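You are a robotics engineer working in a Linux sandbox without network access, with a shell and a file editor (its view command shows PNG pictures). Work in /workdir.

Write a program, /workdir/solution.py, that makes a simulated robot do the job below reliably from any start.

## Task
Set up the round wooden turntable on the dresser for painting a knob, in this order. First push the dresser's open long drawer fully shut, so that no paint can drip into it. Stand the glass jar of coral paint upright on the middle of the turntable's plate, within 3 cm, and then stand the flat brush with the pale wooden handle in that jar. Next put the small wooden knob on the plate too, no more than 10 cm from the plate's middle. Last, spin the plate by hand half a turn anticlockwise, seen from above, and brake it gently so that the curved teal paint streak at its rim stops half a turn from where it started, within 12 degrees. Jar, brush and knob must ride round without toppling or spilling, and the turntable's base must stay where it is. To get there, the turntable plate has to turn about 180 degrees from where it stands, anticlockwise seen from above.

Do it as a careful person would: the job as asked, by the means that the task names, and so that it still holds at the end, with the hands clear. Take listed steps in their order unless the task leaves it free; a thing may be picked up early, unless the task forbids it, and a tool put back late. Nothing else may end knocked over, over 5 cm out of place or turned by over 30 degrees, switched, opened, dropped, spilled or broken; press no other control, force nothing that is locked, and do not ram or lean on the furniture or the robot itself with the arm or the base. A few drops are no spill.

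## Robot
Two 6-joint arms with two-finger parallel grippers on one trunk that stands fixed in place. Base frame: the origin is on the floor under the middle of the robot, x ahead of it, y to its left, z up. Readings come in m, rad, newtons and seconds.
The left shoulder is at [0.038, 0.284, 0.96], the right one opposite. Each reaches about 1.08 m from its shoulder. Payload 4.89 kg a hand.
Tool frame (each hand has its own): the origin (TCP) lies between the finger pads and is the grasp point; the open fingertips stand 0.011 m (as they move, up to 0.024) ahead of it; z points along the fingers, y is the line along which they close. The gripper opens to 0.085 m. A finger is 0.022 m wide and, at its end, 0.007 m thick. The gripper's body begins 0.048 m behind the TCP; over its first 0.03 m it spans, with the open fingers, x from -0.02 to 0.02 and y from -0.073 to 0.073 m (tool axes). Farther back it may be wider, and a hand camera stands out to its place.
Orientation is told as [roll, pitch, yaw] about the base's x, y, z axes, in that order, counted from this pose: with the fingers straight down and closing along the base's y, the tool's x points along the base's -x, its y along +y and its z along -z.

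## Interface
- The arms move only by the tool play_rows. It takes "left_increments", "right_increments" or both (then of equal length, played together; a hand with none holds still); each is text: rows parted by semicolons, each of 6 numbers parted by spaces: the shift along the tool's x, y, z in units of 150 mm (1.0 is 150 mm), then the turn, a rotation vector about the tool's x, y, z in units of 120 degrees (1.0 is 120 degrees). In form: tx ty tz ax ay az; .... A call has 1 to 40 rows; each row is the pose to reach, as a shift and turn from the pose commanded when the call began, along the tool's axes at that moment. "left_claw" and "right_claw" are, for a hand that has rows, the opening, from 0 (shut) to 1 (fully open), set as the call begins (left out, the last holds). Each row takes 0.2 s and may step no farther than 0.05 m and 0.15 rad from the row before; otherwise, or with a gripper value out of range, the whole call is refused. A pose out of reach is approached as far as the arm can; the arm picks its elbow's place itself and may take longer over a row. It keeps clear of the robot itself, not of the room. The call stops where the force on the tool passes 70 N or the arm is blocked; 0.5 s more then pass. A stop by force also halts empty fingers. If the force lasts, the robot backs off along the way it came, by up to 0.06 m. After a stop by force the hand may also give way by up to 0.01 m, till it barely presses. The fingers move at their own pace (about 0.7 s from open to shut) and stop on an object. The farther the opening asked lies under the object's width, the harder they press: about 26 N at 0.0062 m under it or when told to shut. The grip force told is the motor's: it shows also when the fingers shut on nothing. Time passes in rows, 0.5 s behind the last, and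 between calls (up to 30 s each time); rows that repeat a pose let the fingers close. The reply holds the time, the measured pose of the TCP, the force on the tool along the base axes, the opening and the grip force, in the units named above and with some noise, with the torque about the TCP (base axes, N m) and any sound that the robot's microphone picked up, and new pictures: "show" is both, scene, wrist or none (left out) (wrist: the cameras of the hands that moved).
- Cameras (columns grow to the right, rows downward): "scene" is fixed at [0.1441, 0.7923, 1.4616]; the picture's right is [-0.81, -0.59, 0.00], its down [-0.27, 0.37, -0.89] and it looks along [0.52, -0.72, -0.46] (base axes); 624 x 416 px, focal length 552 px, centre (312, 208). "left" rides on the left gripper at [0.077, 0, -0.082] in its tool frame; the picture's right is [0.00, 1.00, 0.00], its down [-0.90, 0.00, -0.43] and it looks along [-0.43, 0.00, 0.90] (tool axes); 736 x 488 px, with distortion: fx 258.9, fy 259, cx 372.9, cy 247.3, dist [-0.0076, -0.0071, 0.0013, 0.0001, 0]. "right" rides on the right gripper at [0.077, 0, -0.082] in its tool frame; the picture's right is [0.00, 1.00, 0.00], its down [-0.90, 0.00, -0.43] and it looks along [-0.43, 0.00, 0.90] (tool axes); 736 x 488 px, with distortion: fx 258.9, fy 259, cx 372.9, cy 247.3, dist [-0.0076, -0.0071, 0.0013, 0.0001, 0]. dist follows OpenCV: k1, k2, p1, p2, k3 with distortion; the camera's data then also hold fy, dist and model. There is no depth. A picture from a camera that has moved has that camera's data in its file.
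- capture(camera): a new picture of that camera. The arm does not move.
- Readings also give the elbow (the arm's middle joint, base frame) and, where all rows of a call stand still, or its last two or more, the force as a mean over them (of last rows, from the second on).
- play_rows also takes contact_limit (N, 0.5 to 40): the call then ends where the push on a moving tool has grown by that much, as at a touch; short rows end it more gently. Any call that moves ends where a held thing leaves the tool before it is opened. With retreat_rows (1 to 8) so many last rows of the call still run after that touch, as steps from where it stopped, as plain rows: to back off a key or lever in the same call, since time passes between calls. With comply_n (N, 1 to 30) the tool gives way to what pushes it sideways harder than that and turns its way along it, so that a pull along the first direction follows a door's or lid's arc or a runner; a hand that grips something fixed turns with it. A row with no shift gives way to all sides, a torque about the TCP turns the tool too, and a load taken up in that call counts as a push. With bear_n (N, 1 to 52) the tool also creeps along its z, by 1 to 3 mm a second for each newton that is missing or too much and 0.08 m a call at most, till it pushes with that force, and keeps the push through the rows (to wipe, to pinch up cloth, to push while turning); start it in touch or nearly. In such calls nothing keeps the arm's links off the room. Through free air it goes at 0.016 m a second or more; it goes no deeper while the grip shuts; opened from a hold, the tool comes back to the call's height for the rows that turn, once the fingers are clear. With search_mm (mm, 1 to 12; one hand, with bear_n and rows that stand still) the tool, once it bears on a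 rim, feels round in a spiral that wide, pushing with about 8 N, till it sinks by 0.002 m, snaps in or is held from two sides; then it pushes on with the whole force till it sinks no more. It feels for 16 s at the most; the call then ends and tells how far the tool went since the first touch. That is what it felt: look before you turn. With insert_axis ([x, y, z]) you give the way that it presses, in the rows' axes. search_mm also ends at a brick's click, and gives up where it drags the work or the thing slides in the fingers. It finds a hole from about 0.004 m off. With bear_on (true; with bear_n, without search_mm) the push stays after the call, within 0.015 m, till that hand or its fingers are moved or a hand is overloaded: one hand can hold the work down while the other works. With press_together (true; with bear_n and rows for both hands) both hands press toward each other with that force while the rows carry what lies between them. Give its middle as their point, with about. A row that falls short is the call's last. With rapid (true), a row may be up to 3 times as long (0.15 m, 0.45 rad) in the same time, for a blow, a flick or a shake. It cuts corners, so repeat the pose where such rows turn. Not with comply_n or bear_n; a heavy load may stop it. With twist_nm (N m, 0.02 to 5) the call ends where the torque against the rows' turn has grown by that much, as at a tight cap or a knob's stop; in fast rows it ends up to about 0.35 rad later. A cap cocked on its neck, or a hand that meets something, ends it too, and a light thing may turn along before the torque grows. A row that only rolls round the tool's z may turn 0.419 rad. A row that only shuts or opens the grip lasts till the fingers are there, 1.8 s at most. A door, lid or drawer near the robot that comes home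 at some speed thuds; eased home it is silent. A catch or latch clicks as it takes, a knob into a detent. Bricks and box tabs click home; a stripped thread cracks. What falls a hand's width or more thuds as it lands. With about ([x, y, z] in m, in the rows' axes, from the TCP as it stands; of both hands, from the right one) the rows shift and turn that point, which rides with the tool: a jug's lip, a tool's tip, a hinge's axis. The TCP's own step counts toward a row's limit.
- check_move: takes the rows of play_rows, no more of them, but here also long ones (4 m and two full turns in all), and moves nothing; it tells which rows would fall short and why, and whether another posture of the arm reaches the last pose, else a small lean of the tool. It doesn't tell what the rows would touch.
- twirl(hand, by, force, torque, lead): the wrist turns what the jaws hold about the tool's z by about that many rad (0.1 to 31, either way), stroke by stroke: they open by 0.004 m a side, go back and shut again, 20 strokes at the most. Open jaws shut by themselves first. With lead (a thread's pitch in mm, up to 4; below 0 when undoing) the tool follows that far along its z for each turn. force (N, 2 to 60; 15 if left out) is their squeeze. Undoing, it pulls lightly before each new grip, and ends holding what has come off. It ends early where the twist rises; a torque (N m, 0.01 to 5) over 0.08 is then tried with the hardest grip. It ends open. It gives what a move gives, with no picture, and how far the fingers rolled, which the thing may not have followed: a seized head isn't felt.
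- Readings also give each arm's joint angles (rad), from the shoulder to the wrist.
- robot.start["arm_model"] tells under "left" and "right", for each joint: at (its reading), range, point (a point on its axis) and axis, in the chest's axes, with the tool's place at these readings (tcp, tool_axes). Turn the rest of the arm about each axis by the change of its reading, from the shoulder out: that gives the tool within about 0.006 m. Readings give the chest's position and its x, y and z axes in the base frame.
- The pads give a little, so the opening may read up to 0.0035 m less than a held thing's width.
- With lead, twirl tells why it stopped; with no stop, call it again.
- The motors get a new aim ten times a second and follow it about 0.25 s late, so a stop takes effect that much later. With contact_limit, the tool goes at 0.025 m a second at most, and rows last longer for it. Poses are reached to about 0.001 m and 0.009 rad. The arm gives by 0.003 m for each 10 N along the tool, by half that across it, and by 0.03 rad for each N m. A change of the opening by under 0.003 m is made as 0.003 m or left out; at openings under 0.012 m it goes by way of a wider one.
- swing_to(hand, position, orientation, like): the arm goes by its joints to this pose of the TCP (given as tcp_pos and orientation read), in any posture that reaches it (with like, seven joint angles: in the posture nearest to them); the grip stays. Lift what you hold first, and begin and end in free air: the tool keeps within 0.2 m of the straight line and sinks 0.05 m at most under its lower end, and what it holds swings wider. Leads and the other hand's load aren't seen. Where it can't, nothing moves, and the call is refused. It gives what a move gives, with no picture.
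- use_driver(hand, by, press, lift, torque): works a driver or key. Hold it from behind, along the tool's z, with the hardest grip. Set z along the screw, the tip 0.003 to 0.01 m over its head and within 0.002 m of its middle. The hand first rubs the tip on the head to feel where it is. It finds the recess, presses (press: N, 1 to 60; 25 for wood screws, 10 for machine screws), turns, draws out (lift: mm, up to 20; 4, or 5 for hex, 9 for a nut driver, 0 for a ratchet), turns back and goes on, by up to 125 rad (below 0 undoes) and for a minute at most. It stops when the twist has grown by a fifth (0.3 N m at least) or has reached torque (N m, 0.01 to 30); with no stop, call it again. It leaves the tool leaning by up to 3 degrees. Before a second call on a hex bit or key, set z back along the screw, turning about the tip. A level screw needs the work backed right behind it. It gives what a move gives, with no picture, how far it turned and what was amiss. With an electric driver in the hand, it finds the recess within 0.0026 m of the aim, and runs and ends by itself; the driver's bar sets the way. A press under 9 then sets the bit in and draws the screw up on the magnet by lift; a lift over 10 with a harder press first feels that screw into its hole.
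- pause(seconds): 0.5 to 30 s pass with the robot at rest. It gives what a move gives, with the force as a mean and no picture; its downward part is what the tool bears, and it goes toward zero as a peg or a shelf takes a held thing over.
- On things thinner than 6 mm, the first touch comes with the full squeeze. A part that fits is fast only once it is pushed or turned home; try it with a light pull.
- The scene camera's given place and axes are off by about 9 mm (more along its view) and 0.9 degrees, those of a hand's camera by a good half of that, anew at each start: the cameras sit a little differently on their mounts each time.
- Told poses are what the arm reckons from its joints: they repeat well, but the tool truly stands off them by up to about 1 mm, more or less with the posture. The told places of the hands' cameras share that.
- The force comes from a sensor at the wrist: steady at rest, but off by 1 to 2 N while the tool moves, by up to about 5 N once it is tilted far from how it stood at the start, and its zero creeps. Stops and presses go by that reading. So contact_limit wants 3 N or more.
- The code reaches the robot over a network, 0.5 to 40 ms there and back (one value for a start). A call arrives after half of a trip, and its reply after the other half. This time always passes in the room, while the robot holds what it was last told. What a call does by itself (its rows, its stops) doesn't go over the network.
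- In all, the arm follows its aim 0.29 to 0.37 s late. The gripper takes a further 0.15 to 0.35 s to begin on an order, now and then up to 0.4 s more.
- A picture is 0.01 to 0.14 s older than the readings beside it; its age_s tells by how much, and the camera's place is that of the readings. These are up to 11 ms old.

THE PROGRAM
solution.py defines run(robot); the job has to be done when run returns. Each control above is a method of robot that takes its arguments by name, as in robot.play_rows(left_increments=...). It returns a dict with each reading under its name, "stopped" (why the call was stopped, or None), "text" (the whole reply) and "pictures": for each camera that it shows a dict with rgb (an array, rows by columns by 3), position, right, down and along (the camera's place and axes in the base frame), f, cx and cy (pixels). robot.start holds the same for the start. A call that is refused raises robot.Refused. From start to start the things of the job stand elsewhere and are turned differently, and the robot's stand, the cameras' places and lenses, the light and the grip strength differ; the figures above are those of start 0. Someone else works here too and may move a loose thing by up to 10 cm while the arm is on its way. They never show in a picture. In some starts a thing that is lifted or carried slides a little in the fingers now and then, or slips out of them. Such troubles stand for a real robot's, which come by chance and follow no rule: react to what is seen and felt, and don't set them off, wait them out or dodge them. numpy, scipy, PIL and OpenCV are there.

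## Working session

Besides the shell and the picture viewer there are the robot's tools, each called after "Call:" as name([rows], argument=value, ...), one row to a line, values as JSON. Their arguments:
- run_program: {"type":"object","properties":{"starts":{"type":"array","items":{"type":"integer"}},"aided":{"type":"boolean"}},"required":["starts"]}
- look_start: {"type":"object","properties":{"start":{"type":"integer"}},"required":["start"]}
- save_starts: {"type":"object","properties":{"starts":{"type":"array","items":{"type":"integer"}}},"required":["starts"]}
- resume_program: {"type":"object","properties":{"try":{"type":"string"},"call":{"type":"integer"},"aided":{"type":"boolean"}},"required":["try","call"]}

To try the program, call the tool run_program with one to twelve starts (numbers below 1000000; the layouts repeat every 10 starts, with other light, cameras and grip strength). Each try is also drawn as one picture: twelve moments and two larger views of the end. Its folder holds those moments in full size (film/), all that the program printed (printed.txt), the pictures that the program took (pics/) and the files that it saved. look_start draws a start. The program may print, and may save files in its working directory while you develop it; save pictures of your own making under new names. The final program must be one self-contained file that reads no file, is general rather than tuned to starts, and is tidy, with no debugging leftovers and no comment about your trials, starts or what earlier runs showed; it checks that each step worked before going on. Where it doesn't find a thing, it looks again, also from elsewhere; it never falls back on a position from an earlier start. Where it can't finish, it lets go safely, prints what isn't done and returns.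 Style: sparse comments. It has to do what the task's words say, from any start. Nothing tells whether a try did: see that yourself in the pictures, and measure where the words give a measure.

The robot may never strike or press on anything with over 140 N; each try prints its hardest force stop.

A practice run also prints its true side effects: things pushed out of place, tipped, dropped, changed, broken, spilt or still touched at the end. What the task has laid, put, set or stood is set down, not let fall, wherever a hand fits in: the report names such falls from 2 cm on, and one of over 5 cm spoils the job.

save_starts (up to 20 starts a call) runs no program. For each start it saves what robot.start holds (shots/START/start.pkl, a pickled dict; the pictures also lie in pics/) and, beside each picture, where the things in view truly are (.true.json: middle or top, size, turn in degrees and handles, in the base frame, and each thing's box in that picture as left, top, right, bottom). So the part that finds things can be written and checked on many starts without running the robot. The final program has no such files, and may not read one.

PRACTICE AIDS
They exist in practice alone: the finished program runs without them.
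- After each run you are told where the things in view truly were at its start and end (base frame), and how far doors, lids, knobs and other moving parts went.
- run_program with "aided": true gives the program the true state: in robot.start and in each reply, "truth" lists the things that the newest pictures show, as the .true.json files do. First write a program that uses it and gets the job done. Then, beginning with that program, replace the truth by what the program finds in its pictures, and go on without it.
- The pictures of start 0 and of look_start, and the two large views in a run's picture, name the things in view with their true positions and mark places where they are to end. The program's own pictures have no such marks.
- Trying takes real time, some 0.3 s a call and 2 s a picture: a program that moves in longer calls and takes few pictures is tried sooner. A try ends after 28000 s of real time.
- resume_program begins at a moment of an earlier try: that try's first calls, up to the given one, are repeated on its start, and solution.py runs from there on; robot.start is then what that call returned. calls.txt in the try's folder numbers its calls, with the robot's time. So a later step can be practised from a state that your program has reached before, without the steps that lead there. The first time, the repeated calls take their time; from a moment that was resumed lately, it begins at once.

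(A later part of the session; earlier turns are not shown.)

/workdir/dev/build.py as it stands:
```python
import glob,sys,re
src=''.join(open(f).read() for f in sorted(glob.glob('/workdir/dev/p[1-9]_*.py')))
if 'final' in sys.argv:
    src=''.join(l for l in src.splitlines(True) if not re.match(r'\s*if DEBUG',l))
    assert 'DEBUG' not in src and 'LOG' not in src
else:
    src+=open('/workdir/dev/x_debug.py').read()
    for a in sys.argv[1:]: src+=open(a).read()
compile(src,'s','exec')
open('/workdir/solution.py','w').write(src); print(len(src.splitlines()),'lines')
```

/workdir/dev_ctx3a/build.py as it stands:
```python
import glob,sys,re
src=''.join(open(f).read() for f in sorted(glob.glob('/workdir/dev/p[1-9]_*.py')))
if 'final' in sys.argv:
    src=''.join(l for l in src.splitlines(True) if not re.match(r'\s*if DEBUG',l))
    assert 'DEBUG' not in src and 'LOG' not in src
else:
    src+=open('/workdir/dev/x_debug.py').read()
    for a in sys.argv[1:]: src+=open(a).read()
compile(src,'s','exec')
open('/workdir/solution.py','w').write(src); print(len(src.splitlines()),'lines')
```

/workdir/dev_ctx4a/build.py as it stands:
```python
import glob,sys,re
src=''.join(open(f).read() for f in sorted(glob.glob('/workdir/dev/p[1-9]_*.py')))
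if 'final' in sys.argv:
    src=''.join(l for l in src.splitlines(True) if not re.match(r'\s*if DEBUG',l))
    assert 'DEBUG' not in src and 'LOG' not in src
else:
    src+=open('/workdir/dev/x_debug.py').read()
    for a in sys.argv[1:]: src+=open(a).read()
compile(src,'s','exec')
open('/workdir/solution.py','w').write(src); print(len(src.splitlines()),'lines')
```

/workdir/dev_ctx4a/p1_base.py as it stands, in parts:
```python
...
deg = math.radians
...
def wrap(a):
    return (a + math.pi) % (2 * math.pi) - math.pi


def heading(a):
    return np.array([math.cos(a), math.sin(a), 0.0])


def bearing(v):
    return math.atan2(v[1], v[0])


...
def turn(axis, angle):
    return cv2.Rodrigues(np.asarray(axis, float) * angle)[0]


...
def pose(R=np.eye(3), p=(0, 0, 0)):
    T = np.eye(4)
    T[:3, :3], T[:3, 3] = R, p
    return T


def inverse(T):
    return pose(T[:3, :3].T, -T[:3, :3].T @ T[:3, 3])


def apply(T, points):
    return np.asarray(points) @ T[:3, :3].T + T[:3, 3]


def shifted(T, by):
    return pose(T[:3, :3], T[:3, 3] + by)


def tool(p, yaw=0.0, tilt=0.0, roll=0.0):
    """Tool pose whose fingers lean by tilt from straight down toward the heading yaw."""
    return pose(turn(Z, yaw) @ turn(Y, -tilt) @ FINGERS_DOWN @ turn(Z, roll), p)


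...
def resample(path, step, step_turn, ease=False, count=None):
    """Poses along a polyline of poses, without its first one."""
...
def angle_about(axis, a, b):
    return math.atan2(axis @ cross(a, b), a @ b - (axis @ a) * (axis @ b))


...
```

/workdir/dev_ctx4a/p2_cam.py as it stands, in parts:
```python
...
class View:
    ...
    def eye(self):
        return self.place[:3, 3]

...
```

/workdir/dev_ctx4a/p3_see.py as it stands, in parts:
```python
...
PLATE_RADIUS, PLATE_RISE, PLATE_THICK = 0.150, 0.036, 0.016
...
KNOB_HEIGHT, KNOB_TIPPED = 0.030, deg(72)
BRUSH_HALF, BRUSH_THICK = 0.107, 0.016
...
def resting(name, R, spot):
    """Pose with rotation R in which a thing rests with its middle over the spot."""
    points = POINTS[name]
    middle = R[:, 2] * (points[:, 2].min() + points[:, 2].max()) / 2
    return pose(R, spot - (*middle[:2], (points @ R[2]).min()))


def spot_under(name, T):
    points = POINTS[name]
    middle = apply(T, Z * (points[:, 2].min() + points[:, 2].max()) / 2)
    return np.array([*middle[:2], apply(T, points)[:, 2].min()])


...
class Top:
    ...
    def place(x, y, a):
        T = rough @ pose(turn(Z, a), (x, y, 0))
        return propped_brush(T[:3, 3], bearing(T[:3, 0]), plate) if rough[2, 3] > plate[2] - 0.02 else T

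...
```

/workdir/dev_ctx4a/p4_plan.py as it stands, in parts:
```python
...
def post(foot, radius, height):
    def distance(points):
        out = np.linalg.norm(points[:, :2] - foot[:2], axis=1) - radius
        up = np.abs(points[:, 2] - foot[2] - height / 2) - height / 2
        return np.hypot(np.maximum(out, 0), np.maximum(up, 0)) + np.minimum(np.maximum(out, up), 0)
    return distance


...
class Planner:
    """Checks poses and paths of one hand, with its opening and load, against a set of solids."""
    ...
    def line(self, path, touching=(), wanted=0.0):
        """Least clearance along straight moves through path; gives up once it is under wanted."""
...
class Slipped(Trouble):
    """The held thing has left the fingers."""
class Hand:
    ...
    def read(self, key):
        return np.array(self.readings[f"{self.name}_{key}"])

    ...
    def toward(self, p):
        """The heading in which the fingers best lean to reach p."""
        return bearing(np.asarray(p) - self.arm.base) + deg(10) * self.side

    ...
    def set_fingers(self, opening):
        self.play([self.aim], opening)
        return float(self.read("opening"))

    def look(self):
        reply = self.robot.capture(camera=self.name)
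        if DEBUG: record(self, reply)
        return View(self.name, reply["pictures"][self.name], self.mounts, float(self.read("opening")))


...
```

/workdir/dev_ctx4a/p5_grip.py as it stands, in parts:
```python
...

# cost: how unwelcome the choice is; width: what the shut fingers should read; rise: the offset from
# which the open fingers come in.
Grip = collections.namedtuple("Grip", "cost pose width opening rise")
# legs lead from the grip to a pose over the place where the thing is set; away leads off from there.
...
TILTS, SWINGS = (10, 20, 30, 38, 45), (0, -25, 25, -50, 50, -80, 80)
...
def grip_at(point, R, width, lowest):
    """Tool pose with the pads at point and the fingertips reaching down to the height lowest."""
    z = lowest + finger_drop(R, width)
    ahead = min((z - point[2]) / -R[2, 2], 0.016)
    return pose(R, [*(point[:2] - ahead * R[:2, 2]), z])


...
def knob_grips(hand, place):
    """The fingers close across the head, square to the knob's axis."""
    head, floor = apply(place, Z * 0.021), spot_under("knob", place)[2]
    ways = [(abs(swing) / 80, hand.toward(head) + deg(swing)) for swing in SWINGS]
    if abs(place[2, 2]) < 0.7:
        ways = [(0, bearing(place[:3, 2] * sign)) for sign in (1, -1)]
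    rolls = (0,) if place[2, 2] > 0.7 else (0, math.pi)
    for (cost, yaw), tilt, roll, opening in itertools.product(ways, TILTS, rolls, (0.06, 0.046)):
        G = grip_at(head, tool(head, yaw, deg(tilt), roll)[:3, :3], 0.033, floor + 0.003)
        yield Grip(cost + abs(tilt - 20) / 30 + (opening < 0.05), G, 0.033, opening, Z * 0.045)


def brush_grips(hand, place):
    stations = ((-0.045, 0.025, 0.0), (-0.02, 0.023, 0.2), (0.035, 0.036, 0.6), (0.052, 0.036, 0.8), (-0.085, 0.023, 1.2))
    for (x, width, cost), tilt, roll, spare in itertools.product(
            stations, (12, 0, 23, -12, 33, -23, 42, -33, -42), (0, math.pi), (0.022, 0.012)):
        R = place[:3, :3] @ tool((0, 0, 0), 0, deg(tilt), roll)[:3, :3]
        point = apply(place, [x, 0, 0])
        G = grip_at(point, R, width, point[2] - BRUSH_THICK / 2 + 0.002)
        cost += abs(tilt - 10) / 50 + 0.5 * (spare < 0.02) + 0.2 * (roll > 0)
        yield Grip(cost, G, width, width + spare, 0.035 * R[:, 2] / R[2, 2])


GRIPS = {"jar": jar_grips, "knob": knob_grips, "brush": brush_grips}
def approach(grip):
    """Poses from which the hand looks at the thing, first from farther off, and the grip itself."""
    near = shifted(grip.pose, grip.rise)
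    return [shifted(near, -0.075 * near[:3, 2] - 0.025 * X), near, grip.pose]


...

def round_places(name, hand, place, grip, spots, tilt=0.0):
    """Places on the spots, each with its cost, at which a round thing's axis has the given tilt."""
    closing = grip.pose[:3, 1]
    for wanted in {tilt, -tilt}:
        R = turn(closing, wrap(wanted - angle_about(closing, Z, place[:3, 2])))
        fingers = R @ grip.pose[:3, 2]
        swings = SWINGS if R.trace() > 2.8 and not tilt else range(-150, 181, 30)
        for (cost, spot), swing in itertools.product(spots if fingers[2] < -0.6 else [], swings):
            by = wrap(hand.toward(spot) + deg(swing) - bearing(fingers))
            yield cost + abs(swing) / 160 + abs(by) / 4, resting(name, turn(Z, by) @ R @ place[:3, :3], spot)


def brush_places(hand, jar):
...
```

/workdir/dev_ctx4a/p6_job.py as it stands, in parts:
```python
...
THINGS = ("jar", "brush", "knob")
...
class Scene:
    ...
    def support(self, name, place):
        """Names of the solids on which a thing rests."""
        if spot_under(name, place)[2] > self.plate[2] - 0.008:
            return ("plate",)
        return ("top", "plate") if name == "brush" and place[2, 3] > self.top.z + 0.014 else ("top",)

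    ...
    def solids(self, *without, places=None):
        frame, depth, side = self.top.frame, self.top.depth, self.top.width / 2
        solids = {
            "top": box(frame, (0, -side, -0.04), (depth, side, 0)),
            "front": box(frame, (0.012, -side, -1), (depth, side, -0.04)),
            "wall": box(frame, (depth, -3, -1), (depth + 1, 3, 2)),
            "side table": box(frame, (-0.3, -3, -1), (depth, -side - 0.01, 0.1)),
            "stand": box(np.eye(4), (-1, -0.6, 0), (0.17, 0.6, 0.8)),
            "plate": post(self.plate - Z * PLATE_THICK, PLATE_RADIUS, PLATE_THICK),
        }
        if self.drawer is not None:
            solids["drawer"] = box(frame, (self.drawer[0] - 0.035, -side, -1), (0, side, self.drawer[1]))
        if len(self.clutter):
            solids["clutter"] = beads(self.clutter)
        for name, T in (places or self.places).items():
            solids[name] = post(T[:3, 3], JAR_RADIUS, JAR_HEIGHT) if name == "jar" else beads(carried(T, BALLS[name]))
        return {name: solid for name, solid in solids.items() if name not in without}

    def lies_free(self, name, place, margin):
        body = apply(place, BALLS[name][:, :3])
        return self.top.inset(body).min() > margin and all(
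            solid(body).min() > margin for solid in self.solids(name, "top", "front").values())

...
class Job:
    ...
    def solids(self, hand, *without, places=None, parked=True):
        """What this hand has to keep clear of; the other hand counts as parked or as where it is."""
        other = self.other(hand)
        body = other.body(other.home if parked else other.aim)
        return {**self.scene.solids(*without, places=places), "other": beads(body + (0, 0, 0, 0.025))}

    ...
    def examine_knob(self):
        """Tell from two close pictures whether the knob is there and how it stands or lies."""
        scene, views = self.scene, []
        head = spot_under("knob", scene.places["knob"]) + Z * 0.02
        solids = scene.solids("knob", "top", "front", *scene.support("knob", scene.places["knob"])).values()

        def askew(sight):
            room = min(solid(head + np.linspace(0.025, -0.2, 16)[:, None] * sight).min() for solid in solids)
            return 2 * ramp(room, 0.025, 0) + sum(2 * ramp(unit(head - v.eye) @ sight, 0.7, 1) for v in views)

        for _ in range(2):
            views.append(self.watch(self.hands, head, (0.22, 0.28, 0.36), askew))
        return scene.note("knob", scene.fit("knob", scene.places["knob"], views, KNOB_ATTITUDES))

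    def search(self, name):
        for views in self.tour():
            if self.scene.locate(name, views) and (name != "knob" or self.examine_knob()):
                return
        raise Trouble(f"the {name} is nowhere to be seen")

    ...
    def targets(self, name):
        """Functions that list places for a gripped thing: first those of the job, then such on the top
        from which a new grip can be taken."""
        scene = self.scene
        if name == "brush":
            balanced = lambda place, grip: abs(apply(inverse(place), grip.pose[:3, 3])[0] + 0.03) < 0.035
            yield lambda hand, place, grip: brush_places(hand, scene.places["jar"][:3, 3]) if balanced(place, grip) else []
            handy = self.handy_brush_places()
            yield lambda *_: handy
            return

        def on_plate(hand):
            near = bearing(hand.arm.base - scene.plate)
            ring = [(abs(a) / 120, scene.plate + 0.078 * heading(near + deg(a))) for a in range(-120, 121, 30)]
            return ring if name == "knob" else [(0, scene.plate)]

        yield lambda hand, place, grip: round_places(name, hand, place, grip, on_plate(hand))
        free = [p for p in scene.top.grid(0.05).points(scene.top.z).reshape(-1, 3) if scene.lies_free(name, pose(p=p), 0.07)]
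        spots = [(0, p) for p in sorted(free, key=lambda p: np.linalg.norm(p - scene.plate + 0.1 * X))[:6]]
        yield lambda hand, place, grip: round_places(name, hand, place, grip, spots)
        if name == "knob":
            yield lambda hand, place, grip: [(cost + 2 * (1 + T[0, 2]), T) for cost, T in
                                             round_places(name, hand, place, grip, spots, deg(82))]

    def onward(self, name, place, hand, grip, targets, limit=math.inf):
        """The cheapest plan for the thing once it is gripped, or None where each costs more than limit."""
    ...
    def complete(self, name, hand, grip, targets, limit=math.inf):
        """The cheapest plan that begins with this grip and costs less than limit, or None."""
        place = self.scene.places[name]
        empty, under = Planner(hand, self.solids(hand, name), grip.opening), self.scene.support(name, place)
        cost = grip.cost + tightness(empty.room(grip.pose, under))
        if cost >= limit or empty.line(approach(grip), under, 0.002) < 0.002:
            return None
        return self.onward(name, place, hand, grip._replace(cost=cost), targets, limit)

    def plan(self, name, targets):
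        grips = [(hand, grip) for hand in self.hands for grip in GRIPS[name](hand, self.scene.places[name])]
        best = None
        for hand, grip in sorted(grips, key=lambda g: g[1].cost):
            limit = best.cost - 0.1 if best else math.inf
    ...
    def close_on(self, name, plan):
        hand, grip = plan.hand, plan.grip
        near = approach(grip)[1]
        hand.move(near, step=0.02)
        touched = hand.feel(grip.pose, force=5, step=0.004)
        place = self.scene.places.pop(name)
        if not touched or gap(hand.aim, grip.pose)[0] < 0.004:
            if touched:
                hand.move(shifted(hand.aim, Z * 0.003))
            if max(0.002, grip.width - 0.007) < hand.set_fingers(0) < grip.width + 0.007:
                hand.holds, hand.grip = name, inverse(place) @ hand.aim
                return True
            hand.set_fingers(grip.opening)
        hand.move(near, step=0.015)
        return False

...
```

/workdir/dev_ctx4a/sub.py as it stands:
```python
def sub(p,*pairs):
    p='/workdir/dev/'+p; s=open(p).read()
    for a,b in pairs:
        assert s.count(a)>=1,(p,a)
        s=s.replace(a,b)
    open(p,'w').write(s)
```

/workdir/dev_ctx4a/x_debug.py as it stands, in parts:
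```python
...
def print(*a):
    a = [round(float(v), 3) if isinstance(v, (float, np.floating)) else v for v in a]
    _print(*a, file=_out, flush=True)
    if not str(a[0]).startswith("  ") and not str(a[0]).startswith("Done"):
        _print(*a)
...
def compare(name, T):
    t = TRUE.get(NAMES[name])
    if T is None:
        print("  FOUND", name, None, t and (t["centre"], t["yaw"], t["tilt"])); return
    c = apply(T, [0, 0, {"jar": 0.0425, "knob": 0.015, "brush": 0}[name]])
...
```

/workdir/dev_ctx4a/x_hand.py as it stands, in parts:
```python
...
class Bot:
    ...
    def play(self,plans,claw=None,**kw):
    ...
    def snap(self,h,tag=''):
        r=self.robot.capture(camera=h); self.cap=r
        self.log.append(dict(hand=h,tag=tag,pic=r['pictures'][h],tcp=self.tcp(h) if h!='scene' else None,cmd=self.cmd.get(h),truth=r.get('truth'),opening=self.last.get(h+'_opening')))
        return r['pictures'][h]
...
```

View /tmp/o.png

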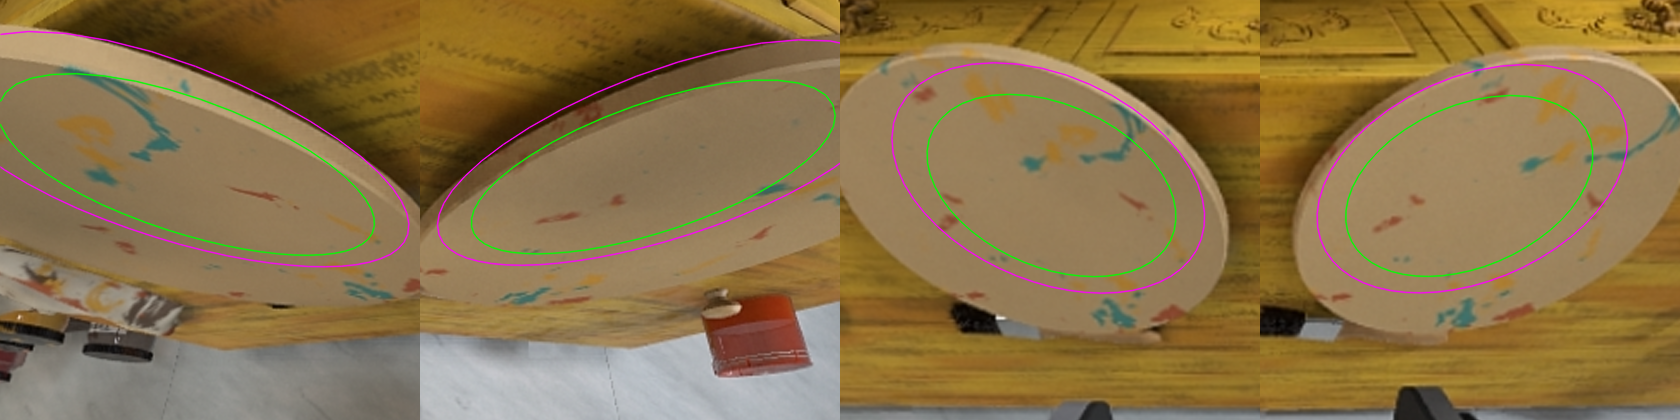

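```bash
cd /workdir/dev; python3 - <<'E'
from sub import sub
sub('p5_grip.py',
('''# cost: how unwelcome the choice is; width: what the shut fingers should read; rise: the offset from
# which the open fingers come in.
Grip = collections.namedtuple("Grip", "cost pose width opening rise")''',
'''# cost: how unwelcome the choice is; width: what the shut fingers should read; rise: the offset from
# which the open fingers come in; twist: how the shutting fingers shift a thing that lies askew to them.
Grip = collections.namedtuple("Grip", "cost pose width opening rise twist", defaults=[np.eye(4)])'''),
('''    """The fingers close across the head, square to the knob's axis."""
    head, floor = apply(place, Z * 0.021), spot_under("knob", place)[2]
    ways = [(abs(swing) / 80, hand.toward(head) + deg(swing)) for swing in SWINGS]
    if abs(place[2, 2]) < 0.7:
        ways = [(0, bearing(place[:3, 2] * sign)) for sign in (1, -1)]
    rolls = (0,) if place[2, 2] > 0.7 else (0, math.pi)
    for (cost, yaw), tilt, roll, opening in itertools.product(ways, TILTS, rolls, (0.06, 0.046)):
        G = grip_at(head, tool(head, yaw, deg(tilt), roll)[:3, :3], 0.033, floor + 0.003)
        yield Grip(cost + abs(tilt - 20) / 30 + (opening < 0.05), G, 0.033, opening, Z * 0.045)
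''','''    """The fingers close across the head; a lying knob may also be taken by its ends."""
    head, spot = apply(place, Z * 0.021), spot_under("knob", place)
    ways = [(abs(swing) / 80, head, hand.toward(head) + deg(swing)) for swing in (*SWINGS, -110, 110)]
    if abs(place[2, 2]) < 0.7:
        ends = np.array([*spot[:2], head[2]])
        ways = [(a % 180 / 60, ends if a % 180 else head, bearing(place[:3, 2]) + deg(a)) for a in (0, 90, 180, 270)]
    for (cost, point, yaw), tilt, roll, opening in itertools.product(ways, (1, *TILTS), (0, math.pi), (0.06, 0.046)):
        G = grip_at(point, tool(point, yaw, deg(tilt), roll)[:3, :3], 0.033, spot[2] + 0.003)
        yield Grip(cost + abs(tilt - 20) / 30 + (opening < 0.05) + roll / 6, G, 0.033, opening, Z * 0.045)
'''),
('''    for (x, width, cost), tilt, roll, spare in itertools.product(
            stations, (12, 0, 23, -12, 33, -23, 42, -33, -42), (0, math.pi), (0.022, 0.012)):
        R = place[:3, :3] @ tool((0, 0, 0), 0, deg(tilt), roll)[:3, :3]
        point = apply(place, [x, 0, 0])
        G = grip_at(point, R, width, point[2] - BRUSH_THICK / 2 + 0.002)
        cost += abs(tilt - 10) / 50 + 0.5 * (spare < 0.02) + 0.2 * (roll > 0)
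        yield Grip(cost, G, width, width + spare, 0.035 * R[:, 2] / R[2, 2])
''','''    entries = [(0.022, 0, 0), (0.012, 0, 0.5), *((0.048, a, 3 + abs(a) / 15) for a in (-20, 20, -33, 33, -45, 45))]
    for (x, width, cost), tilt, roll, (spare, askew, extra) in itertools.product(
            stations, (12, 0, 23, -12, 33, -23, 42, -33, -42), (0, math.pi), entries):
        twist = pose(turn(Z, deg(askew)), x * X) @ pose(p=-x * X)
        R = place[:3, :3] @ tool((0, 0, 0), deg(askew), deg(tilt), roll)[:3, :3]
        point = apply(place, x * X)
        G = grip_at(point, R, width, point[2] - BRUSH_THICK / 2 + 0.002)
        yield Grip(cost + extra + abs(tilt - 10) / 50 + roll / 15, G, width, width + spare, 0.035 * R[:, 2] / R[2, 2], twist)
'''),
('''def round_places(name, hand, place, grip, spots, tilt=0.0):
    """Places on the spots, each with its cost, at which a round thing's axis has the given tilt."""
    closing = grip.pose[:3, 1]
    for wanted in {tilt, -tilt}:
        R = turn(closing, wrap(wanted - angle_about(closing, Z, place[:3, 2])))
        fingers = R @ grip.pose[:3, 2]
        swings = SWINGS if R.trace() > 2.8 and not tilt else range(-150, 181, 30)
        for (cost, spot), swing in itertools.product(spots if fingers[2] < -0.6 else [], swings):
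            by = wrap(hand.toward(spot) + deg(swing) - bearing(fingers))
            yield cost + abs(swing) / 160 + abs(by) / 4, resting(name, turn(Z, by) @ R @ place[:3, :3], spot)
''','''def round_places(name, hand, place, grip, spots, tilt=0.0):
    """Places on the spots, each with its cost, at which a round thing's axis has about the given tilt."""
    closing, axis = grip.pose[:3, 1], place[:3, 2]
    tilted = lambda R: abs((R @ axis)[2] - math.cos(tilt)) < 0.25
    ways = [np.eye(3)] if tilted(np.eye(3)) and tilt else [
        turn(closing, wrap(wanted - angle_about(closing, Z, axis))) for wanted in {tilt, -tilt}]
    for R in filter(tilted, ways):
        fingers = R @ grip.pose[:3, 2]
        for (cost, spot), swing in itertools.product(spots if fingers[2] < -0.6 else [], (*SWINGS, -110, 110, -145, 145, 180)):
            by = wrap(hand.toward(spot) + deg(swing) - bearing(fingers))
            yield cost + abs(swing) / 160 + abs(by) / 4, resting(name, turn(Z, by) @ R @ place[:3, :3], spot)
'''))
sub('p6_job.py',
('''            "plate": post(self.plate - Z * PLATE_THICK, PLATE_RADIUS, PLATE_THICK),
''','''            "plate": post(self.plate - Z * PLATE_THICK, PLATE_RADIUS, PLATE_THICK),
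            "base": post(self.plate - Z * PLATE_RISE, 0.11, PLATE_RISE - PLATE_THICK),
'''),
('''            balanced = lambda place, grip: abs(apply(inverse(place), grip.pose[:3, 3])[0] + 0.03) < 0.035
''','''            balanced = lambda place, grip: abs((inverse(place) @ grip.pose)[0, 3] + 0.03) < 0.035 and grip.twist[0, 1] == 0
'''),
('''        if cost >= limit or empty.line(approach(grip), under, 0.002) < 0.002:
            return None
        return self.onward(name, place, hand, grip._replace(cost=cost), targets, limit)
''','''        if cost >= limit or empty.line(approach(grip), under, 0.002) < 0.002:
            return None
        if grip.twist[0, 1]:
            straddles = Planner(hand, {name: self.scene.solids()[name]}, grip.opening).line(approach(grip)[1:]) > 0.006
            if not (straddles and all(self.scene.lies_free(name, T, 0.01) for T in resample([place, place @ grip.twist], 1, 0.15))):
                return None
        return self.onward(name, place @ grip.twist, hand, grip._replace(cost=cost), targets, limit)
'''),
('hand.holds, hand.grip = name, inverse(place) @ hand.aim','hand.holds, hand.grip = name, inverse(place @ grip.twist) @ hand.aim'),
('''*scene.support("knob", scene.places["knob"])).values()''','''"base", *scene.support("knob", scene.places["knob"])).values()'''))
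E
export OMP_NUM_THREADS=1; time python3 t_mc.py brush "[12,13,25,45,55,62,96,105,112,115,124,145,175,183,193,208]" all;  python3 t_mc.py knob "range(10,110)"; python3 t_mc.py knob "range(10,70)" way,lie; python3 t_mc.py knob "range(10,70)" plate,lie; python3 t_mc.py knob "range(10,30)" way,head,all
```

```text
12 tx 0.76 rel [0.18 0.02] yaw 82 gap 0.022: aside 8.3 direct 0.3 5s
13 tx 0.76 rel [ 0.28 -0.05] yaw 94 gap 0.106: NONE 4s
25 tx 0.76 rel [ 0.18 -0.13] yaw -75 gap 0.004: aside 6.0 direct 0.4 6s
45 tx 0.76 rel [ 0.18 -0.18] yaw -67 gap 0.009: aside 4.5 direct 0.4 5s
55 tx 0.76 rel [ 0.23 -0.06] yaw -88 gap 0.075: aside 7.4 direct 0.3 6s
62 tx 0.76 rel [ 0.24 -0.09] yaw 103 gap 0.046: aside 6.4 direct 0.7 5s
96 tx 0.66 rel [ 0.32 -0.11] yaw 83 gap 0.156: aside 8.6 direct 0.3 5s
105 tx 0.76 rel [0.2  0.04] yaw 74 gap 0.021: aside 7.6 direct 0.3 5s
112 tx 0.76 rel [ 0.28 -0.05] yaw -74 gap 0.101: NONE 4s
115 tx 0.76 rel [ 0.21 -0.16] yaw -64 gap 0.027: aside 5.5 direct 0.4 5s
124 tx 0.71 rel [ 0.26 -0.08] yaw -90 gap 0.107: aside 5.6 direct 0.4 6s
145 tx 0.76 rel [ 0.25 -0.14] yaw -82 gap 0.085: aside 7.4 direct 0.3 4s
175 tx 0.76 rel [ 0.2  -0.15] yaw 113 gap 0.009: aside 6.2 direct 0.4 5s
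183 tx 0.76 rel [ 0.26 -0.1 ] yaw 130 gap 0.027: aside 9.2 direct 0.3 5s
193 tx 0.76 rel [ 0.24 -0.08] yaw -89 gap 0.083: aside 7.8 direct 0.3 7s
208 tx 0.66 rel [ 0.3 -0. ] yaw -94 gap 0.129: aside 7.0 direct 0.3 6s
brush all 16 direct 0 none 2
knob  100 direct 100 none 0
41 tx 0.71 rel [0.1  0.13] yaw 11 gap 0.012: NONE 0s
42 tx 0.76 rel [-0.04  0.18] yaw -54 gap 0.003: NONE 0s
knob way,lie 60 direct 48 none 2
11 tx 0.71 rel [0.02 0.05] yaw 12 gap -0.102: NONE 1s
13 tx 0.76 rel [0.05 0.04] yaw 19 gap -0.086: NONE 0s
15 tx 0.76 rel [0.07 0.06] yaw -46 gap -0.074: NONE 0s
19 tx 0.71 rel [0.07 0.01] yaw 12 gap -0.083: NONE 0s
21 tx 0.71 rel [-0.03 -0.07] yaw 33 gap -0.104: NONE 1s
47 tx 0.66 rel [0.07 0.02] yaw 128 gap -0.100: NONE 1s
58 tx 0.66 rel [ 0.06 -0.04] yaw 56 gap -0.091: NONE 1s
60 tx 0.71 rel [ 0.14 -0.02] yaw -139 gap -0.040: NONE 0s
64 tx 0.71 rel [ 0.07 -0.03] yaw 33 gap -0.082: NONE 1s
65 tx 0.76 rel [0.08 0.04] yaw -121 gap -0.094: NONE 0s
69 tx 0.71 rel [-0.01 -0.05] yaw -44 gap -0.103: NONE 1s
knob plate,lie 60 direct 20 none 11
10 tx 0.71 rel [0.07 0.43] yaw 0 gap 0.268: lying 4.9 lying 1.2 direct 1.3 6s
11 tx 0.71 rel [0.18 0.16] yaw 0 gap 0.072: NONE 3s
12 tx 0.76 rel [-0.07  0.3 ] yaw 0 gap 0.144: lying 3.3 direct 1.0 6s
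13 tx 0.76 rel [0.   0.19] yaw 0 gap 0.019: NONE 3s
14 tx 0.71 rel [0.04 0.28] yaw 0 gap 0.120: NONE 5s
15 tx 0.76 rel [0.02 0.29] yaw 0 gap 0.122: NONE 5s
16 tx 0.66 rel [0.12 0.24] yaw 0 gap 0.107: NONE 5s
17 tx 0.66 rel [0.16 0.33] yaw 0 gap 0.201: NONE 5s
18 tx 0.66 rel [-0.08  0.37] yaw 0 gap 0.213: lying 2.5 direct 1.0 5s
19 tx 0.71 rel [-0.06  0.43] yaw 0 gap 0.265: lying 2.5 direct 1.0 5s
20 tx 0.71 rel [0.06 0.3 ] yaw 0 gap 0.137: NONE 5s
21 tx 0.71 rel [0.19 0.17] yaw 0 gap 0.087: NONE 2s
22 tx 0.76 rel [-0.02  0.19] yaw 0 gap 0.025: lying 5.4 direct 1.0 5s
23 tx 0.76 rel [0.03 0.2 ] yaw 0 gap 0.033: NONE 4s
24 tx 0.71 rel [0.   0.28] yaw 0 gap 0.108: lying 5.2 direct 1.2 5s
25 tx 0.76 rel [0.  0.2] yaw 0 gap 0.036: lying 5.1 direct 1.1 5s
26 tx 0.66 rel [0.07 0.19] yaw 0 gap 0.035: NONE 5s
27 tx 0.66 rel [0.22 0.31] yaw 0 gap 0.208: NONE 4s
28 tx 0.66 rel [-0.05  0.42] yaw 0 gap 0.259: lying 2.5 direct 1.0 5s
29 tx 0.71 rel [-0.05  0.38] yaw 0 gap 0.213: lying 2.5 direct 1.0 5s
knob way,head,all 20 direct 0 none 11
real	0m43.194s
user	1m23.999s
sys	0m0.779s
```

```bash
cd /workdir/dev; python3 - <<'E'
from sub import sub
sub('p5_grip.py',
('''        ways = [(a % 180 / 60, ends if a % 180 else head, bearing(place[:3, 2]) + deg(a)) for a in (0, 90, 180, 270)]''',
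'''        ways = [(1.5 * (a % 180 > 0), middle if a % 180 else head, bearing(place[:3, 2]) + deg(a)) for a in range(0, 360, 30)]'''),
('''        ends = np.array([*spot[:2], head[2]])''','''        middle = np.array([*spot[:2], head[2]])'''),
('a lying knob may also be taken by its ends','at need a lying knob is also taken askew to its axis'),
('''    tilted = lambda R: abs((R @ axis)[2] - math.cos(tilt)) < 0.25
''','''    tilted = lambda R: abs((R @ axis)[2] - math.cos(tilt)) < 0.05
'''))
sub('p6_job.py',
('''            yield lambda hand, place, grip: [(cost + 2 * (1 + T[0, 2]), T) for cost, T in
                                             round_places(name, hand, place, grip, spots, deg(82))]''',
'''            tilt = KNOB_TIPPED if scene.places[name][2, 2] > 0 else deg(92)
            yield lambda hand, place, grip: [(cost + 2 * (1 + T[0, 2]), T) for cost, T in
                                             round_places(name, hand, place, grip, spots, tilt)]'''))
E
export OMP_NUM_THREADS=1; python3 t_mc.py knob "range(10,70)" way,lie; python3 t_mc.py knob "range(10,70)" plate,lie; python3 t_mc.py knob "range(10,30)" way,head,all; python3 t_mc.py knob "range(10,30)" plate,head,all; python3 t_mc.py knob "range(10,70)" plate
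```

```text
knob way,lie 60 direct 48 none 0
47 tx 0.66 rel [0.07 0.02] yaw 128 gap -0.100: NONE 1s
58 tx 0.66 rel [ 0.06 -0.04] yaw 56 gap -0.091: NONE 2s
knob plate,lie 60 direct 20 none 2
10 tx 0.71 rel [0.07 0.43] yaw 0 gap 0.268: lying 3.4 lying 1.2 direct 1.3 8s
11 tx 0.71 rel [0.18 0.16] yaw 0 gap 0.072: lying 3.7 direct 1.1 3s
12 tx 0.76 rel [-0.07  0.3 ] yaw 0 gap 0.144: lying 2.5 direct 1.0 5s
13 tx 0.76 rel [0.   0.19] yaw 0 gap 0.019: lying 4.6 direct 1.1 3s
14 tx 0.71 rel [0.04 0.28] yaw 0 gap 0.120: lying 2.9 direct 1.0 4s
15 tx 0.76 rel [0.02 0.29] yaw 0 gap 0.122: lying 3.5 direct 1.1 5s
16 tx 0.66 rel [0.12 0.24] yaw 0 gap 0.107: lying 2.7 direct 1.0 4s
17 tx 0.66 rel [0.16 0.33] yaw 0 gap 0.201: lying 2.6 direct 1.0 4s
18 tx 0.66 rel [-0.08  0.37] yaw 0 gap 0.213: lying 2.2 direct 1.0 5s
19 tx 0.71 rel [-0.06  0.43] yaw 0 gap 0.265: lying 2.2 direct 1.0 4s
20 tx 0.71 rel [0.06 0.3 ] yaw 0 gap 0.137: lying 3.4 direct 1.1 5s
21 tx 0.71 rel [0.19 0.17] yaw 0 gap 0.087: lying 3.4 lying 1.4 direct 1.0 6s
22 tx 0.76 rel [-0.02  0.19] yaw 0 gap 0.025: lying 4.0 direct 1.2 5s
23 tx 0.76 rel [0.03 0.2 ] yaw 0 gap 0.033: lying 4.1 direct 1.1 4s
24 tx 0.71 rel [0.   0.28] yaw 0 gap 0.108: lying 2.8 direct 1.0 5s
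25 tx 0.76 rel [0.  0.2] yaw 0 gap 0.036: lying 3.8 direct 1.2 5s
26 tx 0.66 rel [0.07 0.19] yaw 0 gap 0.035: lying 3.3 direct 1.4 5s
27 tx 0.66 rel [0.22 0.31] yaw 0 gap 0.208: lying 2.6 direct 1.0 4s
28 tx 0.66 rel [-0.05  0.42] yaw 0 gap 0.259: lying 2.2 direct 1.0 5s
29 tx 0.71 rel [-0.05  0.38] yaw 0 gap 0.213: lying 2.2 direct 1.0 5s
knob way,head,all 20 direct 0 none 0
10 tx 0.71 rel [-0.06 -0.03] yaw 0 gap -0.097: lying 3.1 direct 1.0 5s
11 tx 0.71 rel [0.06 0.02] yaw 0 gap -0.098: NONE 1s
12 tx 0.76 rel [-0.06  0.05] yaw 0 gap -0.094: lying 2.9 direct 1.0 5s
13 tx 0.76 rel [0.07 0.04] yaw 0 gap -0.089: lying 6.1 direct 1.1 2s
14 tx 0.71 rel [-0.03 -0.12] yaw 0 gap -0.047: lying 2.9 direct 1.0 8s
15 tx 0.76 rel [-0.04 -0.05] yaw 0 gap -0.104: lying 4.1 direct 1.1 5s
16 tx 0.66 rel [-0.03 -0.08] yaw 0 gap -0.083: lying 3.2 direct 1.0 5s
17 tx 0.66 rel [0.01 0.09] yaw 0 gap -0.081: lying 3.2 direct 1.4 3s
18 tx 0.66 rel [0.06 0.03] yaw 0 gap -0.101: lying 4.7 direct 1.4 2s
19 tx 0.71 rel [-0.04  0.05] yaw 0 gap -0.103: lying 2.9 direct 1.4 3s
20 tx 0.71 rel [-0.09  0.03] yaw 0 gap -0.070: lying 2.7 direct 1.0 6s
21 tx 0.71 rel [-0.02 -0.06] yaw 0 gap -0.101: lying 4.6 direct 1.1 4s
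22 tx 0.76 rel [0.11 0.04] yaw 0 gap -0.048: lying 3.9 direct 1.2 3s
23 tx 0.76 rel [-0.01 -0.07] yaw 0 gap -0.099: lying 5.6 lying 1.3 direct 1.4 8s
24 tx 0.71 rel [-0.07 -0.07] yaw 0 gap -0.072: lying 2.9 direct 1.0 9s
25 tx 0.76 rel [0.09 0.  ] yaw 0 gap -0.081: lying 6.4 direct 1.2 2s
26 tx 0.66 rel [ 0.09 -0.06] yaw 0 gap -0.057: lying 4.3 direct 1.1 4s
27 tx 0.66 rel [0.08 0.02] yaw 0 gap -0.084: lying 4.4 direct 1.4 2s
28 tx 0.66 rel [ 0.1  -0.06] yaw 0 gap -0.050: lying 3.4 direct 1.0 5s
29 tx 0.71 rel [0.05 0.06] yaw 0 gap -0.088: lying 3.8 direct 1.4 3s
knob plate,head,all 20 direct 0 none 1
65 tx 0.76 rel [0.07 0.02] yaw 0 gap -0.091: NONE 1s
knob plate 60 direct 58 none 1
```

```bash
cd /workdir/dev; cat > x_inject.py <<'E'

# ---- dev only: injected faults
DROP, MOVE, TWIST = {"brush": 1, "knob": 2}, True, False
RNG = []
_run2 = run
def run(robot):
    RNG.append(np.random.default_rng(int(np.asarray(robot.start["pictures"]["scene"]["rgb"], np.int64).sum())))
    _run2(robot)
_put = Job.put
def put(self, plan, targets):
    hand, name = plan.hand, plan.hand.holds
    if DROP.get(name):
        DROP[name] -= 1
        rows = []
        for leg in plan.legs:
            rows += resample([rows[-1] if rows else hand.aim, *leg], 0.018, 0.063, True)
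        k = int(len(rows) * RNG[0].uniform(0.15, 1.0))
        hand.play(rows[:k])
        print("  INJECT drop", name, k, len(rows), (hand.aim @ inverse(hand.grip))[:3, 3])
        hand.holds = None
        hand.play((rows[k:] + [rows[-1]] * 3)[:3], plan.grip.opening)
        hand.holds = name
        hand.set_fingers(0)
        hand.holds = None
        raise Slipped("injected")
    _put(self, plan, targets)
Job.put = put
_shut = Job.shut_drawer
def shut_drawer(self):
    if MOVE:
        for name in THINGS:
            for _ in range(50):
                T = shifted(self.scene.places[name], RNG[0].uniform(0.02, 0.1) * heading(RNG[0].uniform(0, 7)))
                if self.scene.lies_free(name, T, 0.02) and RNG[0].random() < 0.02:
                    print("  INJECT move", name, T[:3, 3] - self.scene.places[name][:3, 3])
                    self.scene.places[name] = T
                    break
    self.scene.drawer = None if SKIP_DRAWER else self.scene.drawer
    _shut(self) if not SKIP_DRAWER else None
SKIP_DRAWER = False
Job.shut_drawer = shut_drawer
_bg = brush_grips
def twisted(hand, place):
    return (g for g in _bg(hand, place) if not TWIST or abs(g.twist[0, 1]) > TWIST)
GRIPS["brush"] = twisted
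_close = Job.close_on
def close_on(self, name, plan):
    global TWIST
    ok = _close(self, name, plan)
    if name == "brush" and TWIST:
        plan.hand.look(); print("  INJECT twist", math.degrees(math.asin(plan.grip.twist[1, 0])), ok, plan.hand.read("opening")); ok and compare(name, plan.hand.aim @ inverse(plan.hand.grip))
        TWIST = False
    return ok
Job.close_on = close_on
E
python3 build.py x_inject.py
cat > tr.sh <<'E'
#!/bin/bash
for d in /workdir/runs/$1_start${2:-*}; do echo "== $(basename $d)"; python3 - $d/trace.txt <<'P'
import sys,re
for l in open(sys.argv[1]):
    m=re.search(r'err \[(.*?)\]',l); t=re.search(r'FOUND knob \[.*?\] \S+ (\d+) .*tilt \S+ (\d+)',l)
    if m and max(abs(float(v)) for v in m.group(1).split())>=6 or t and abs(int(t[1])-int(t[2]))>20: print(l.rstrip()[:150])
    elif any(k in l for k in ('None','left the tool','Stopped','again','Error','INJECT')): print(l.rstrip()[:130])
    elif 'PLAN' in l and len(sys.argv)>1: print(re.sub(r'open.*->','->',l.rstrip())[:130])
    elif 'set down' in l and abs(float(l.strip().strip(']').split()[-1]))>3.5: print(l.rstrip())
P
done
E
```

```text
1883 lines
```

Call:
run_program(starts=[2,3,4,9], aided=true)

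```text
start 2: the program ran to its end; ended at 341 s after 171 calls; force stops 0; side effects: wooden knob tipped; wooden knob on the floor; picture: runs/012_start2/film.png
truly, at the start (base frame, m): middle dresser drawer middle [0.738, 0.0, 0.544], slid to 0.1 (shut 0.0, open 0.3); mixing jar middle [0.871, 0.457, 0.948], turned -95.0 degrees; turntable top [0.76, 0.0, 0.941], turned -90.0 degrees; flat brush middle [0.87, -0.179, 0.913], turned -16.0 degrees; wooden knob middle [0.684, 0.327, 0.92], turned -23.0 degrees; turntable plate middle [0.76, 0.0, 0.933], turned to -0.0 degrees (shut 0.0, open 360.0)
truly, at the end (base frame, m): middle dresser drawer middle [0.838, 0.0, 0.544], slid to -0.0 (shut 0.0, open 0.3); mixing jar middle [0.76, 0.0, 0.984], turned -132.0 degrees; turntable top [0.76, 0.0, 0.941], turned -90.0 degrees; flat brush middle [0.796, -0.003, 1.034], turned 175.0 degrees; wooden knob middle [0.423, 0.1, 0.015], turned -77.0 degrees; turntable plate middle [0.76, 0.0, 0.933], turned to -0.1 degrees (shut 0.0, open 360.0)
truly, parts that move: middle dresser drawer slides from 0 (shut) to 300 (open) mm: 100 at the start, -0 to 100 on the way, -0 at the end; turntable plate turns from 0 (shut) to 360 (open) degrees: -0 at the start, -0.4 to 0.2 on the way, -0.1 at the end; left top drawer pull turns from 0 (shut) to 100 (open) degrees: 0 at the start, 0 to 0 on the way, 0 at the end; right top drawer pull turns from 0 (shut) to 100 (open) degrees: 0 at the start, 0 to 0 on the way, 0 at the end; left top dresser drawer slides from 0 (shut) to 300 (open) mm: 0 at the start, 0 to 0 on the way, 0 at the end; right top dresser drawer slides from 0 (shut) to 300 (open) mm: 0 at the start, 0 to 0 on the way, 0 at the end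; right middle drawer pull turns from 0 (shut) to 100 (open) degrees: 0 at the start, 0 to 0 on the way, 0 at the end; right bottom drawer pull turns from 0 (shut) to 100 (open) degrees: 0 at the start, 0 to 0 on the way, 0 at the end
Trying again: the brush slipped out of the fingers.
Trying again: injected.
Trying again: the knob slipped out of the fingers.
Stopped: the knob is nowhere to be seen. Not done: put the knob on the plate; spin the plate half a turn; see that jar, brush and knob still stand.

start 3: the program ran to its end; ended at 428 s after 230 calls; force stops 0; side effects: none; picture: runs/012_start3/film.png
truly, at the start (base frame, m): middle dresser drawer middle [0.738, 0.0, 0.544], slid to 0.1 (shut 0.0, open 0.3); mixing jar middle [0.833, 0.479, 0.948], turned 74.0 degrees; turntable top [0.76, 0.0, 0.941], turned -90.0 degrees; flat brush middle [0.812, -0.23, 0.913], turned 0.0 degrees; wooden knob middle [0.755, 0.226, 0.92], turned 65.0 degrees; turntable plate middle [0.76, 0.0, 0.933], turned to -0.0 degrees (shut 0.0, open 360.0)
truly, at the end (base frame, m): middle dresser drawer middle [0.838, 0.0, 0.544], slid to -0.0 (shut 0.0, open 0.3); mixing jar middle [0.758, 0.001, 0.984], turned -140.0 degrees; turntable top [0.76, 0.0, 0.941], turned 90.0 degrees; flat brush middle [0.722, -0.004, 1.034], turned 7.0 degrees; wooden knob middle [0.825, -0.042, 0.956], turned -128.0 degrees; turntable plate middle [0.76, 0.0, 0.933], turned to 180.5 degrees (shut 0.0, open 360.0)
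truly, parts that move: middle dresser drawer slides from 0 (shut) to 300 (open) mm: 100 at the start, -0 to 100 on the way, -0 at the end; turntable plate turns from 0 (shut) to 360 (open) degrees: -0 at the start, -0 to 180.5 on the way, 180.5 at the end; right top drawer pull turns from 0 (shut) to 100 (open) degrees: 0 at the start, 0 to 0 on the way, 0 at the end; left top drawer pull turns from 0 (shut) to 100 (open) degrees: 0 at the start, 0 to 0 on the way, 0 at the end; right top dresser drawer slides from 0 (shut) to 300 (open) mm: 0 at the start, 0 to 0 on the way, 0 at the end; left top dresser drawer slides from 0 (shut) to 300 (open) mm: 0 at the start, 0 to 0 on the way, 0 at the end; right middle drawer pull turns from 0 (shut) to 100 (open) degrees: 0 at the start, 0 to 0 on the way, 0 at the end; right bottom drawer pull turns from 0 (shut) to 100 (open) degrees: 0 at the start, 0 to 0 on the way, 0 at the end
Trying again: the brush slipped out of the fingers.
Trying again: the knob slipped out of the fingers.
Trying again: injected.
Stopped: the knob hasn't kept its place. Not done: see that jar, brush and knob still stand.

start 4: the program ran to its end; ended at 410 s after 219 calls; force stops 0; side effects: none; picture: runs/012_start4/film.png
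truly, at the start (base frame, m): middle dresser drawer middle [0.688, 0.05, 0.544], slid to 0.1 (shut 0.0, open 0.3); mixing jar middle [0.674, 0.35, 0.948], turned 131.0 degrees; turntable top [0.71, 0.05, 0.941], turned -90.0 degrees; flat brush middle [0.713, -0.146, 0.913], turned 0.0 degrees; wooden knob middle [0.745, 0.509, 0.92], turned -63.0 degrees; turntable plate middle [0.71, 0.05, 0.933], turned to -0.0 degrees (shut 0.0, open 360.0)
truly, at the end (base frame, m): middle dresser drawer middle [0.788, 0.05, 0.544], slid to -0.0 (shut 0.0, open 0.3); mixing jar middle [0.709, 0.049, 0.984], turned -72.0 degrees; turntable top [0.71, 0.05, 0.941], turned 89.0 degrees; flat brush middle [0.694, 0.082, 1.034], turned -66.0 degrees; wooden knob middle [0.777, 0.007, 0.956], turned 61.0 degrees; turntable plate middle [0.71, 0.05, 0.933], turned to 178.8 degrees (shut 0.0, open 360.0)
truly, parts that move: middle dresser drawer slides from 0 (shut) to 300 (open) mm: 100 at the start, -0 to 100 on the way, -0 at the end; turntable plate turns from 0 (shut) to 360 (open) degrees: -0 at the start, -0 to 179.2 on the way, 178.8 at the end; right top drawer pull turns from 0 (shut) to 100 (open) degrees: 0 at the start, 0 to 0 on the way, 0 at the end; left top drawer pull turns from 0 (shut) to 100 (open) degrees: 0 at the start, 0 to 0 on the way, 0 at the end; right top dresser drawer slides from 0 (shut) to 300 (open) mm: 0 at the start, 0 to 0 on the way, 0 at the end; left top dresser drawer slides from 0 (shut) to 300 (open) mm: 0 at the start, 0 to 0 on the way, 0 at the end; right middle drawer pull turns from 0 (shut) to 100 (open) degrees: 0 at the start, 0 to 0 on the way, 0 at the end
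Trying again: the brush slipped out of the fingers.
Trying again: the knob slipped out of the fingers.
Trying again: injected.

start 9: the program ran to its end; ended at 180 s after 81 calls; force stops 0; side effects: none; picture: runs/012_start9/film.png
truly, at the start (base frame, m): middle dresser drawer middle [0.688, 0.0, 0.544], slid to 0.1 (shut 0.0, open 0.3); mixing jar middle [0.805, 0.236, 0.948], turned -132.0 degrees; turntable top [0.71, 0.0, 0.941], turned -90.0 degrees; flat brush middle [0.768, -0.227, 0.913], turned -9.0 degrees; wooden knob middle [0.643, 0.463, 0.92], turned 59.0 degrees; turntable plate middle [0.71, 0.0, 0.933], turned to -0.0 degrees (shut 0.0, open 360.0)
truly, at the end (base frame, m): middle dresser drawer middle [0.788, 0.0, 0.544], slid to -0.0 (shut 0.0, open 0.3); mixing jar middle [0.712, 0.001, 0.984], turned -151.0 degrees; turntable top [0.71, 0.0, 0.941], turned -90.0 degrees; flat brush middle [0.777, -0.154, 0.913], turned 11.0 degrees; wooden knob middle [0.643, 0.463, 0.92], turned 59.0 degrees; turntable plate middle [0.71, 0.0, 0.933], turned to 0.2 degrees (shut 0.0, open 360.0)
truly, parts that move: middle dresser drawer slides from 0 (shut) to 300 (open) mm: 100 at the start, -0 to 100 on the way, -0 at the end; turntable plate turns from 0 (shut) to 360 (open) degrees: -0 at the start, -0 to 0.2 on the way, 0.2 at the end; right top drawer pull turns from 0 (shut) to 100 (open) degrees: 0 at the start, 0 to 0 on the way, 0 at the end; left top drawer pull turns from 0 (shut) to 100 (open) degrees: 0 at the start, 0 to 0 on the way, 0 at the end; right top dresser drawer slides from 0 (shut) to 300 (open) mm: 0 at the start, 0 to 0 on the way, 0 at the end; left top dresser drawer slides from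 0 (shut) to 300 (open) mm: 0 at the start, 0 to 0 on the way, 0 at the end; right middle drawer pull turns from 0 (shut) to 100 (open) degrees: 0 at the start, 0 to 0 on the way, 0 at the end; right bottom drawer pull turns from 0 (shut) to 100 (open) degrees: 0 at the start, 0 to 0 on the way, 0 at the end
Trying again: the brush slipped out of the fingers.
Trying again: the brush is out of reach.
Trying again: the brush is out of reach.
Trying again: the brush is out of reach.
Trying again: the brush is out of reach.
Trying again: the brush is out of reach.
Trying again: the brush is out of reach.
Trying again: the brush is out of reach.
Stopped: the brush can't be got to its place. Not done: stand the brush in the jar; put the knob on the plate; spin the plate half a turn; see that jar, brush and knob still stand.
```

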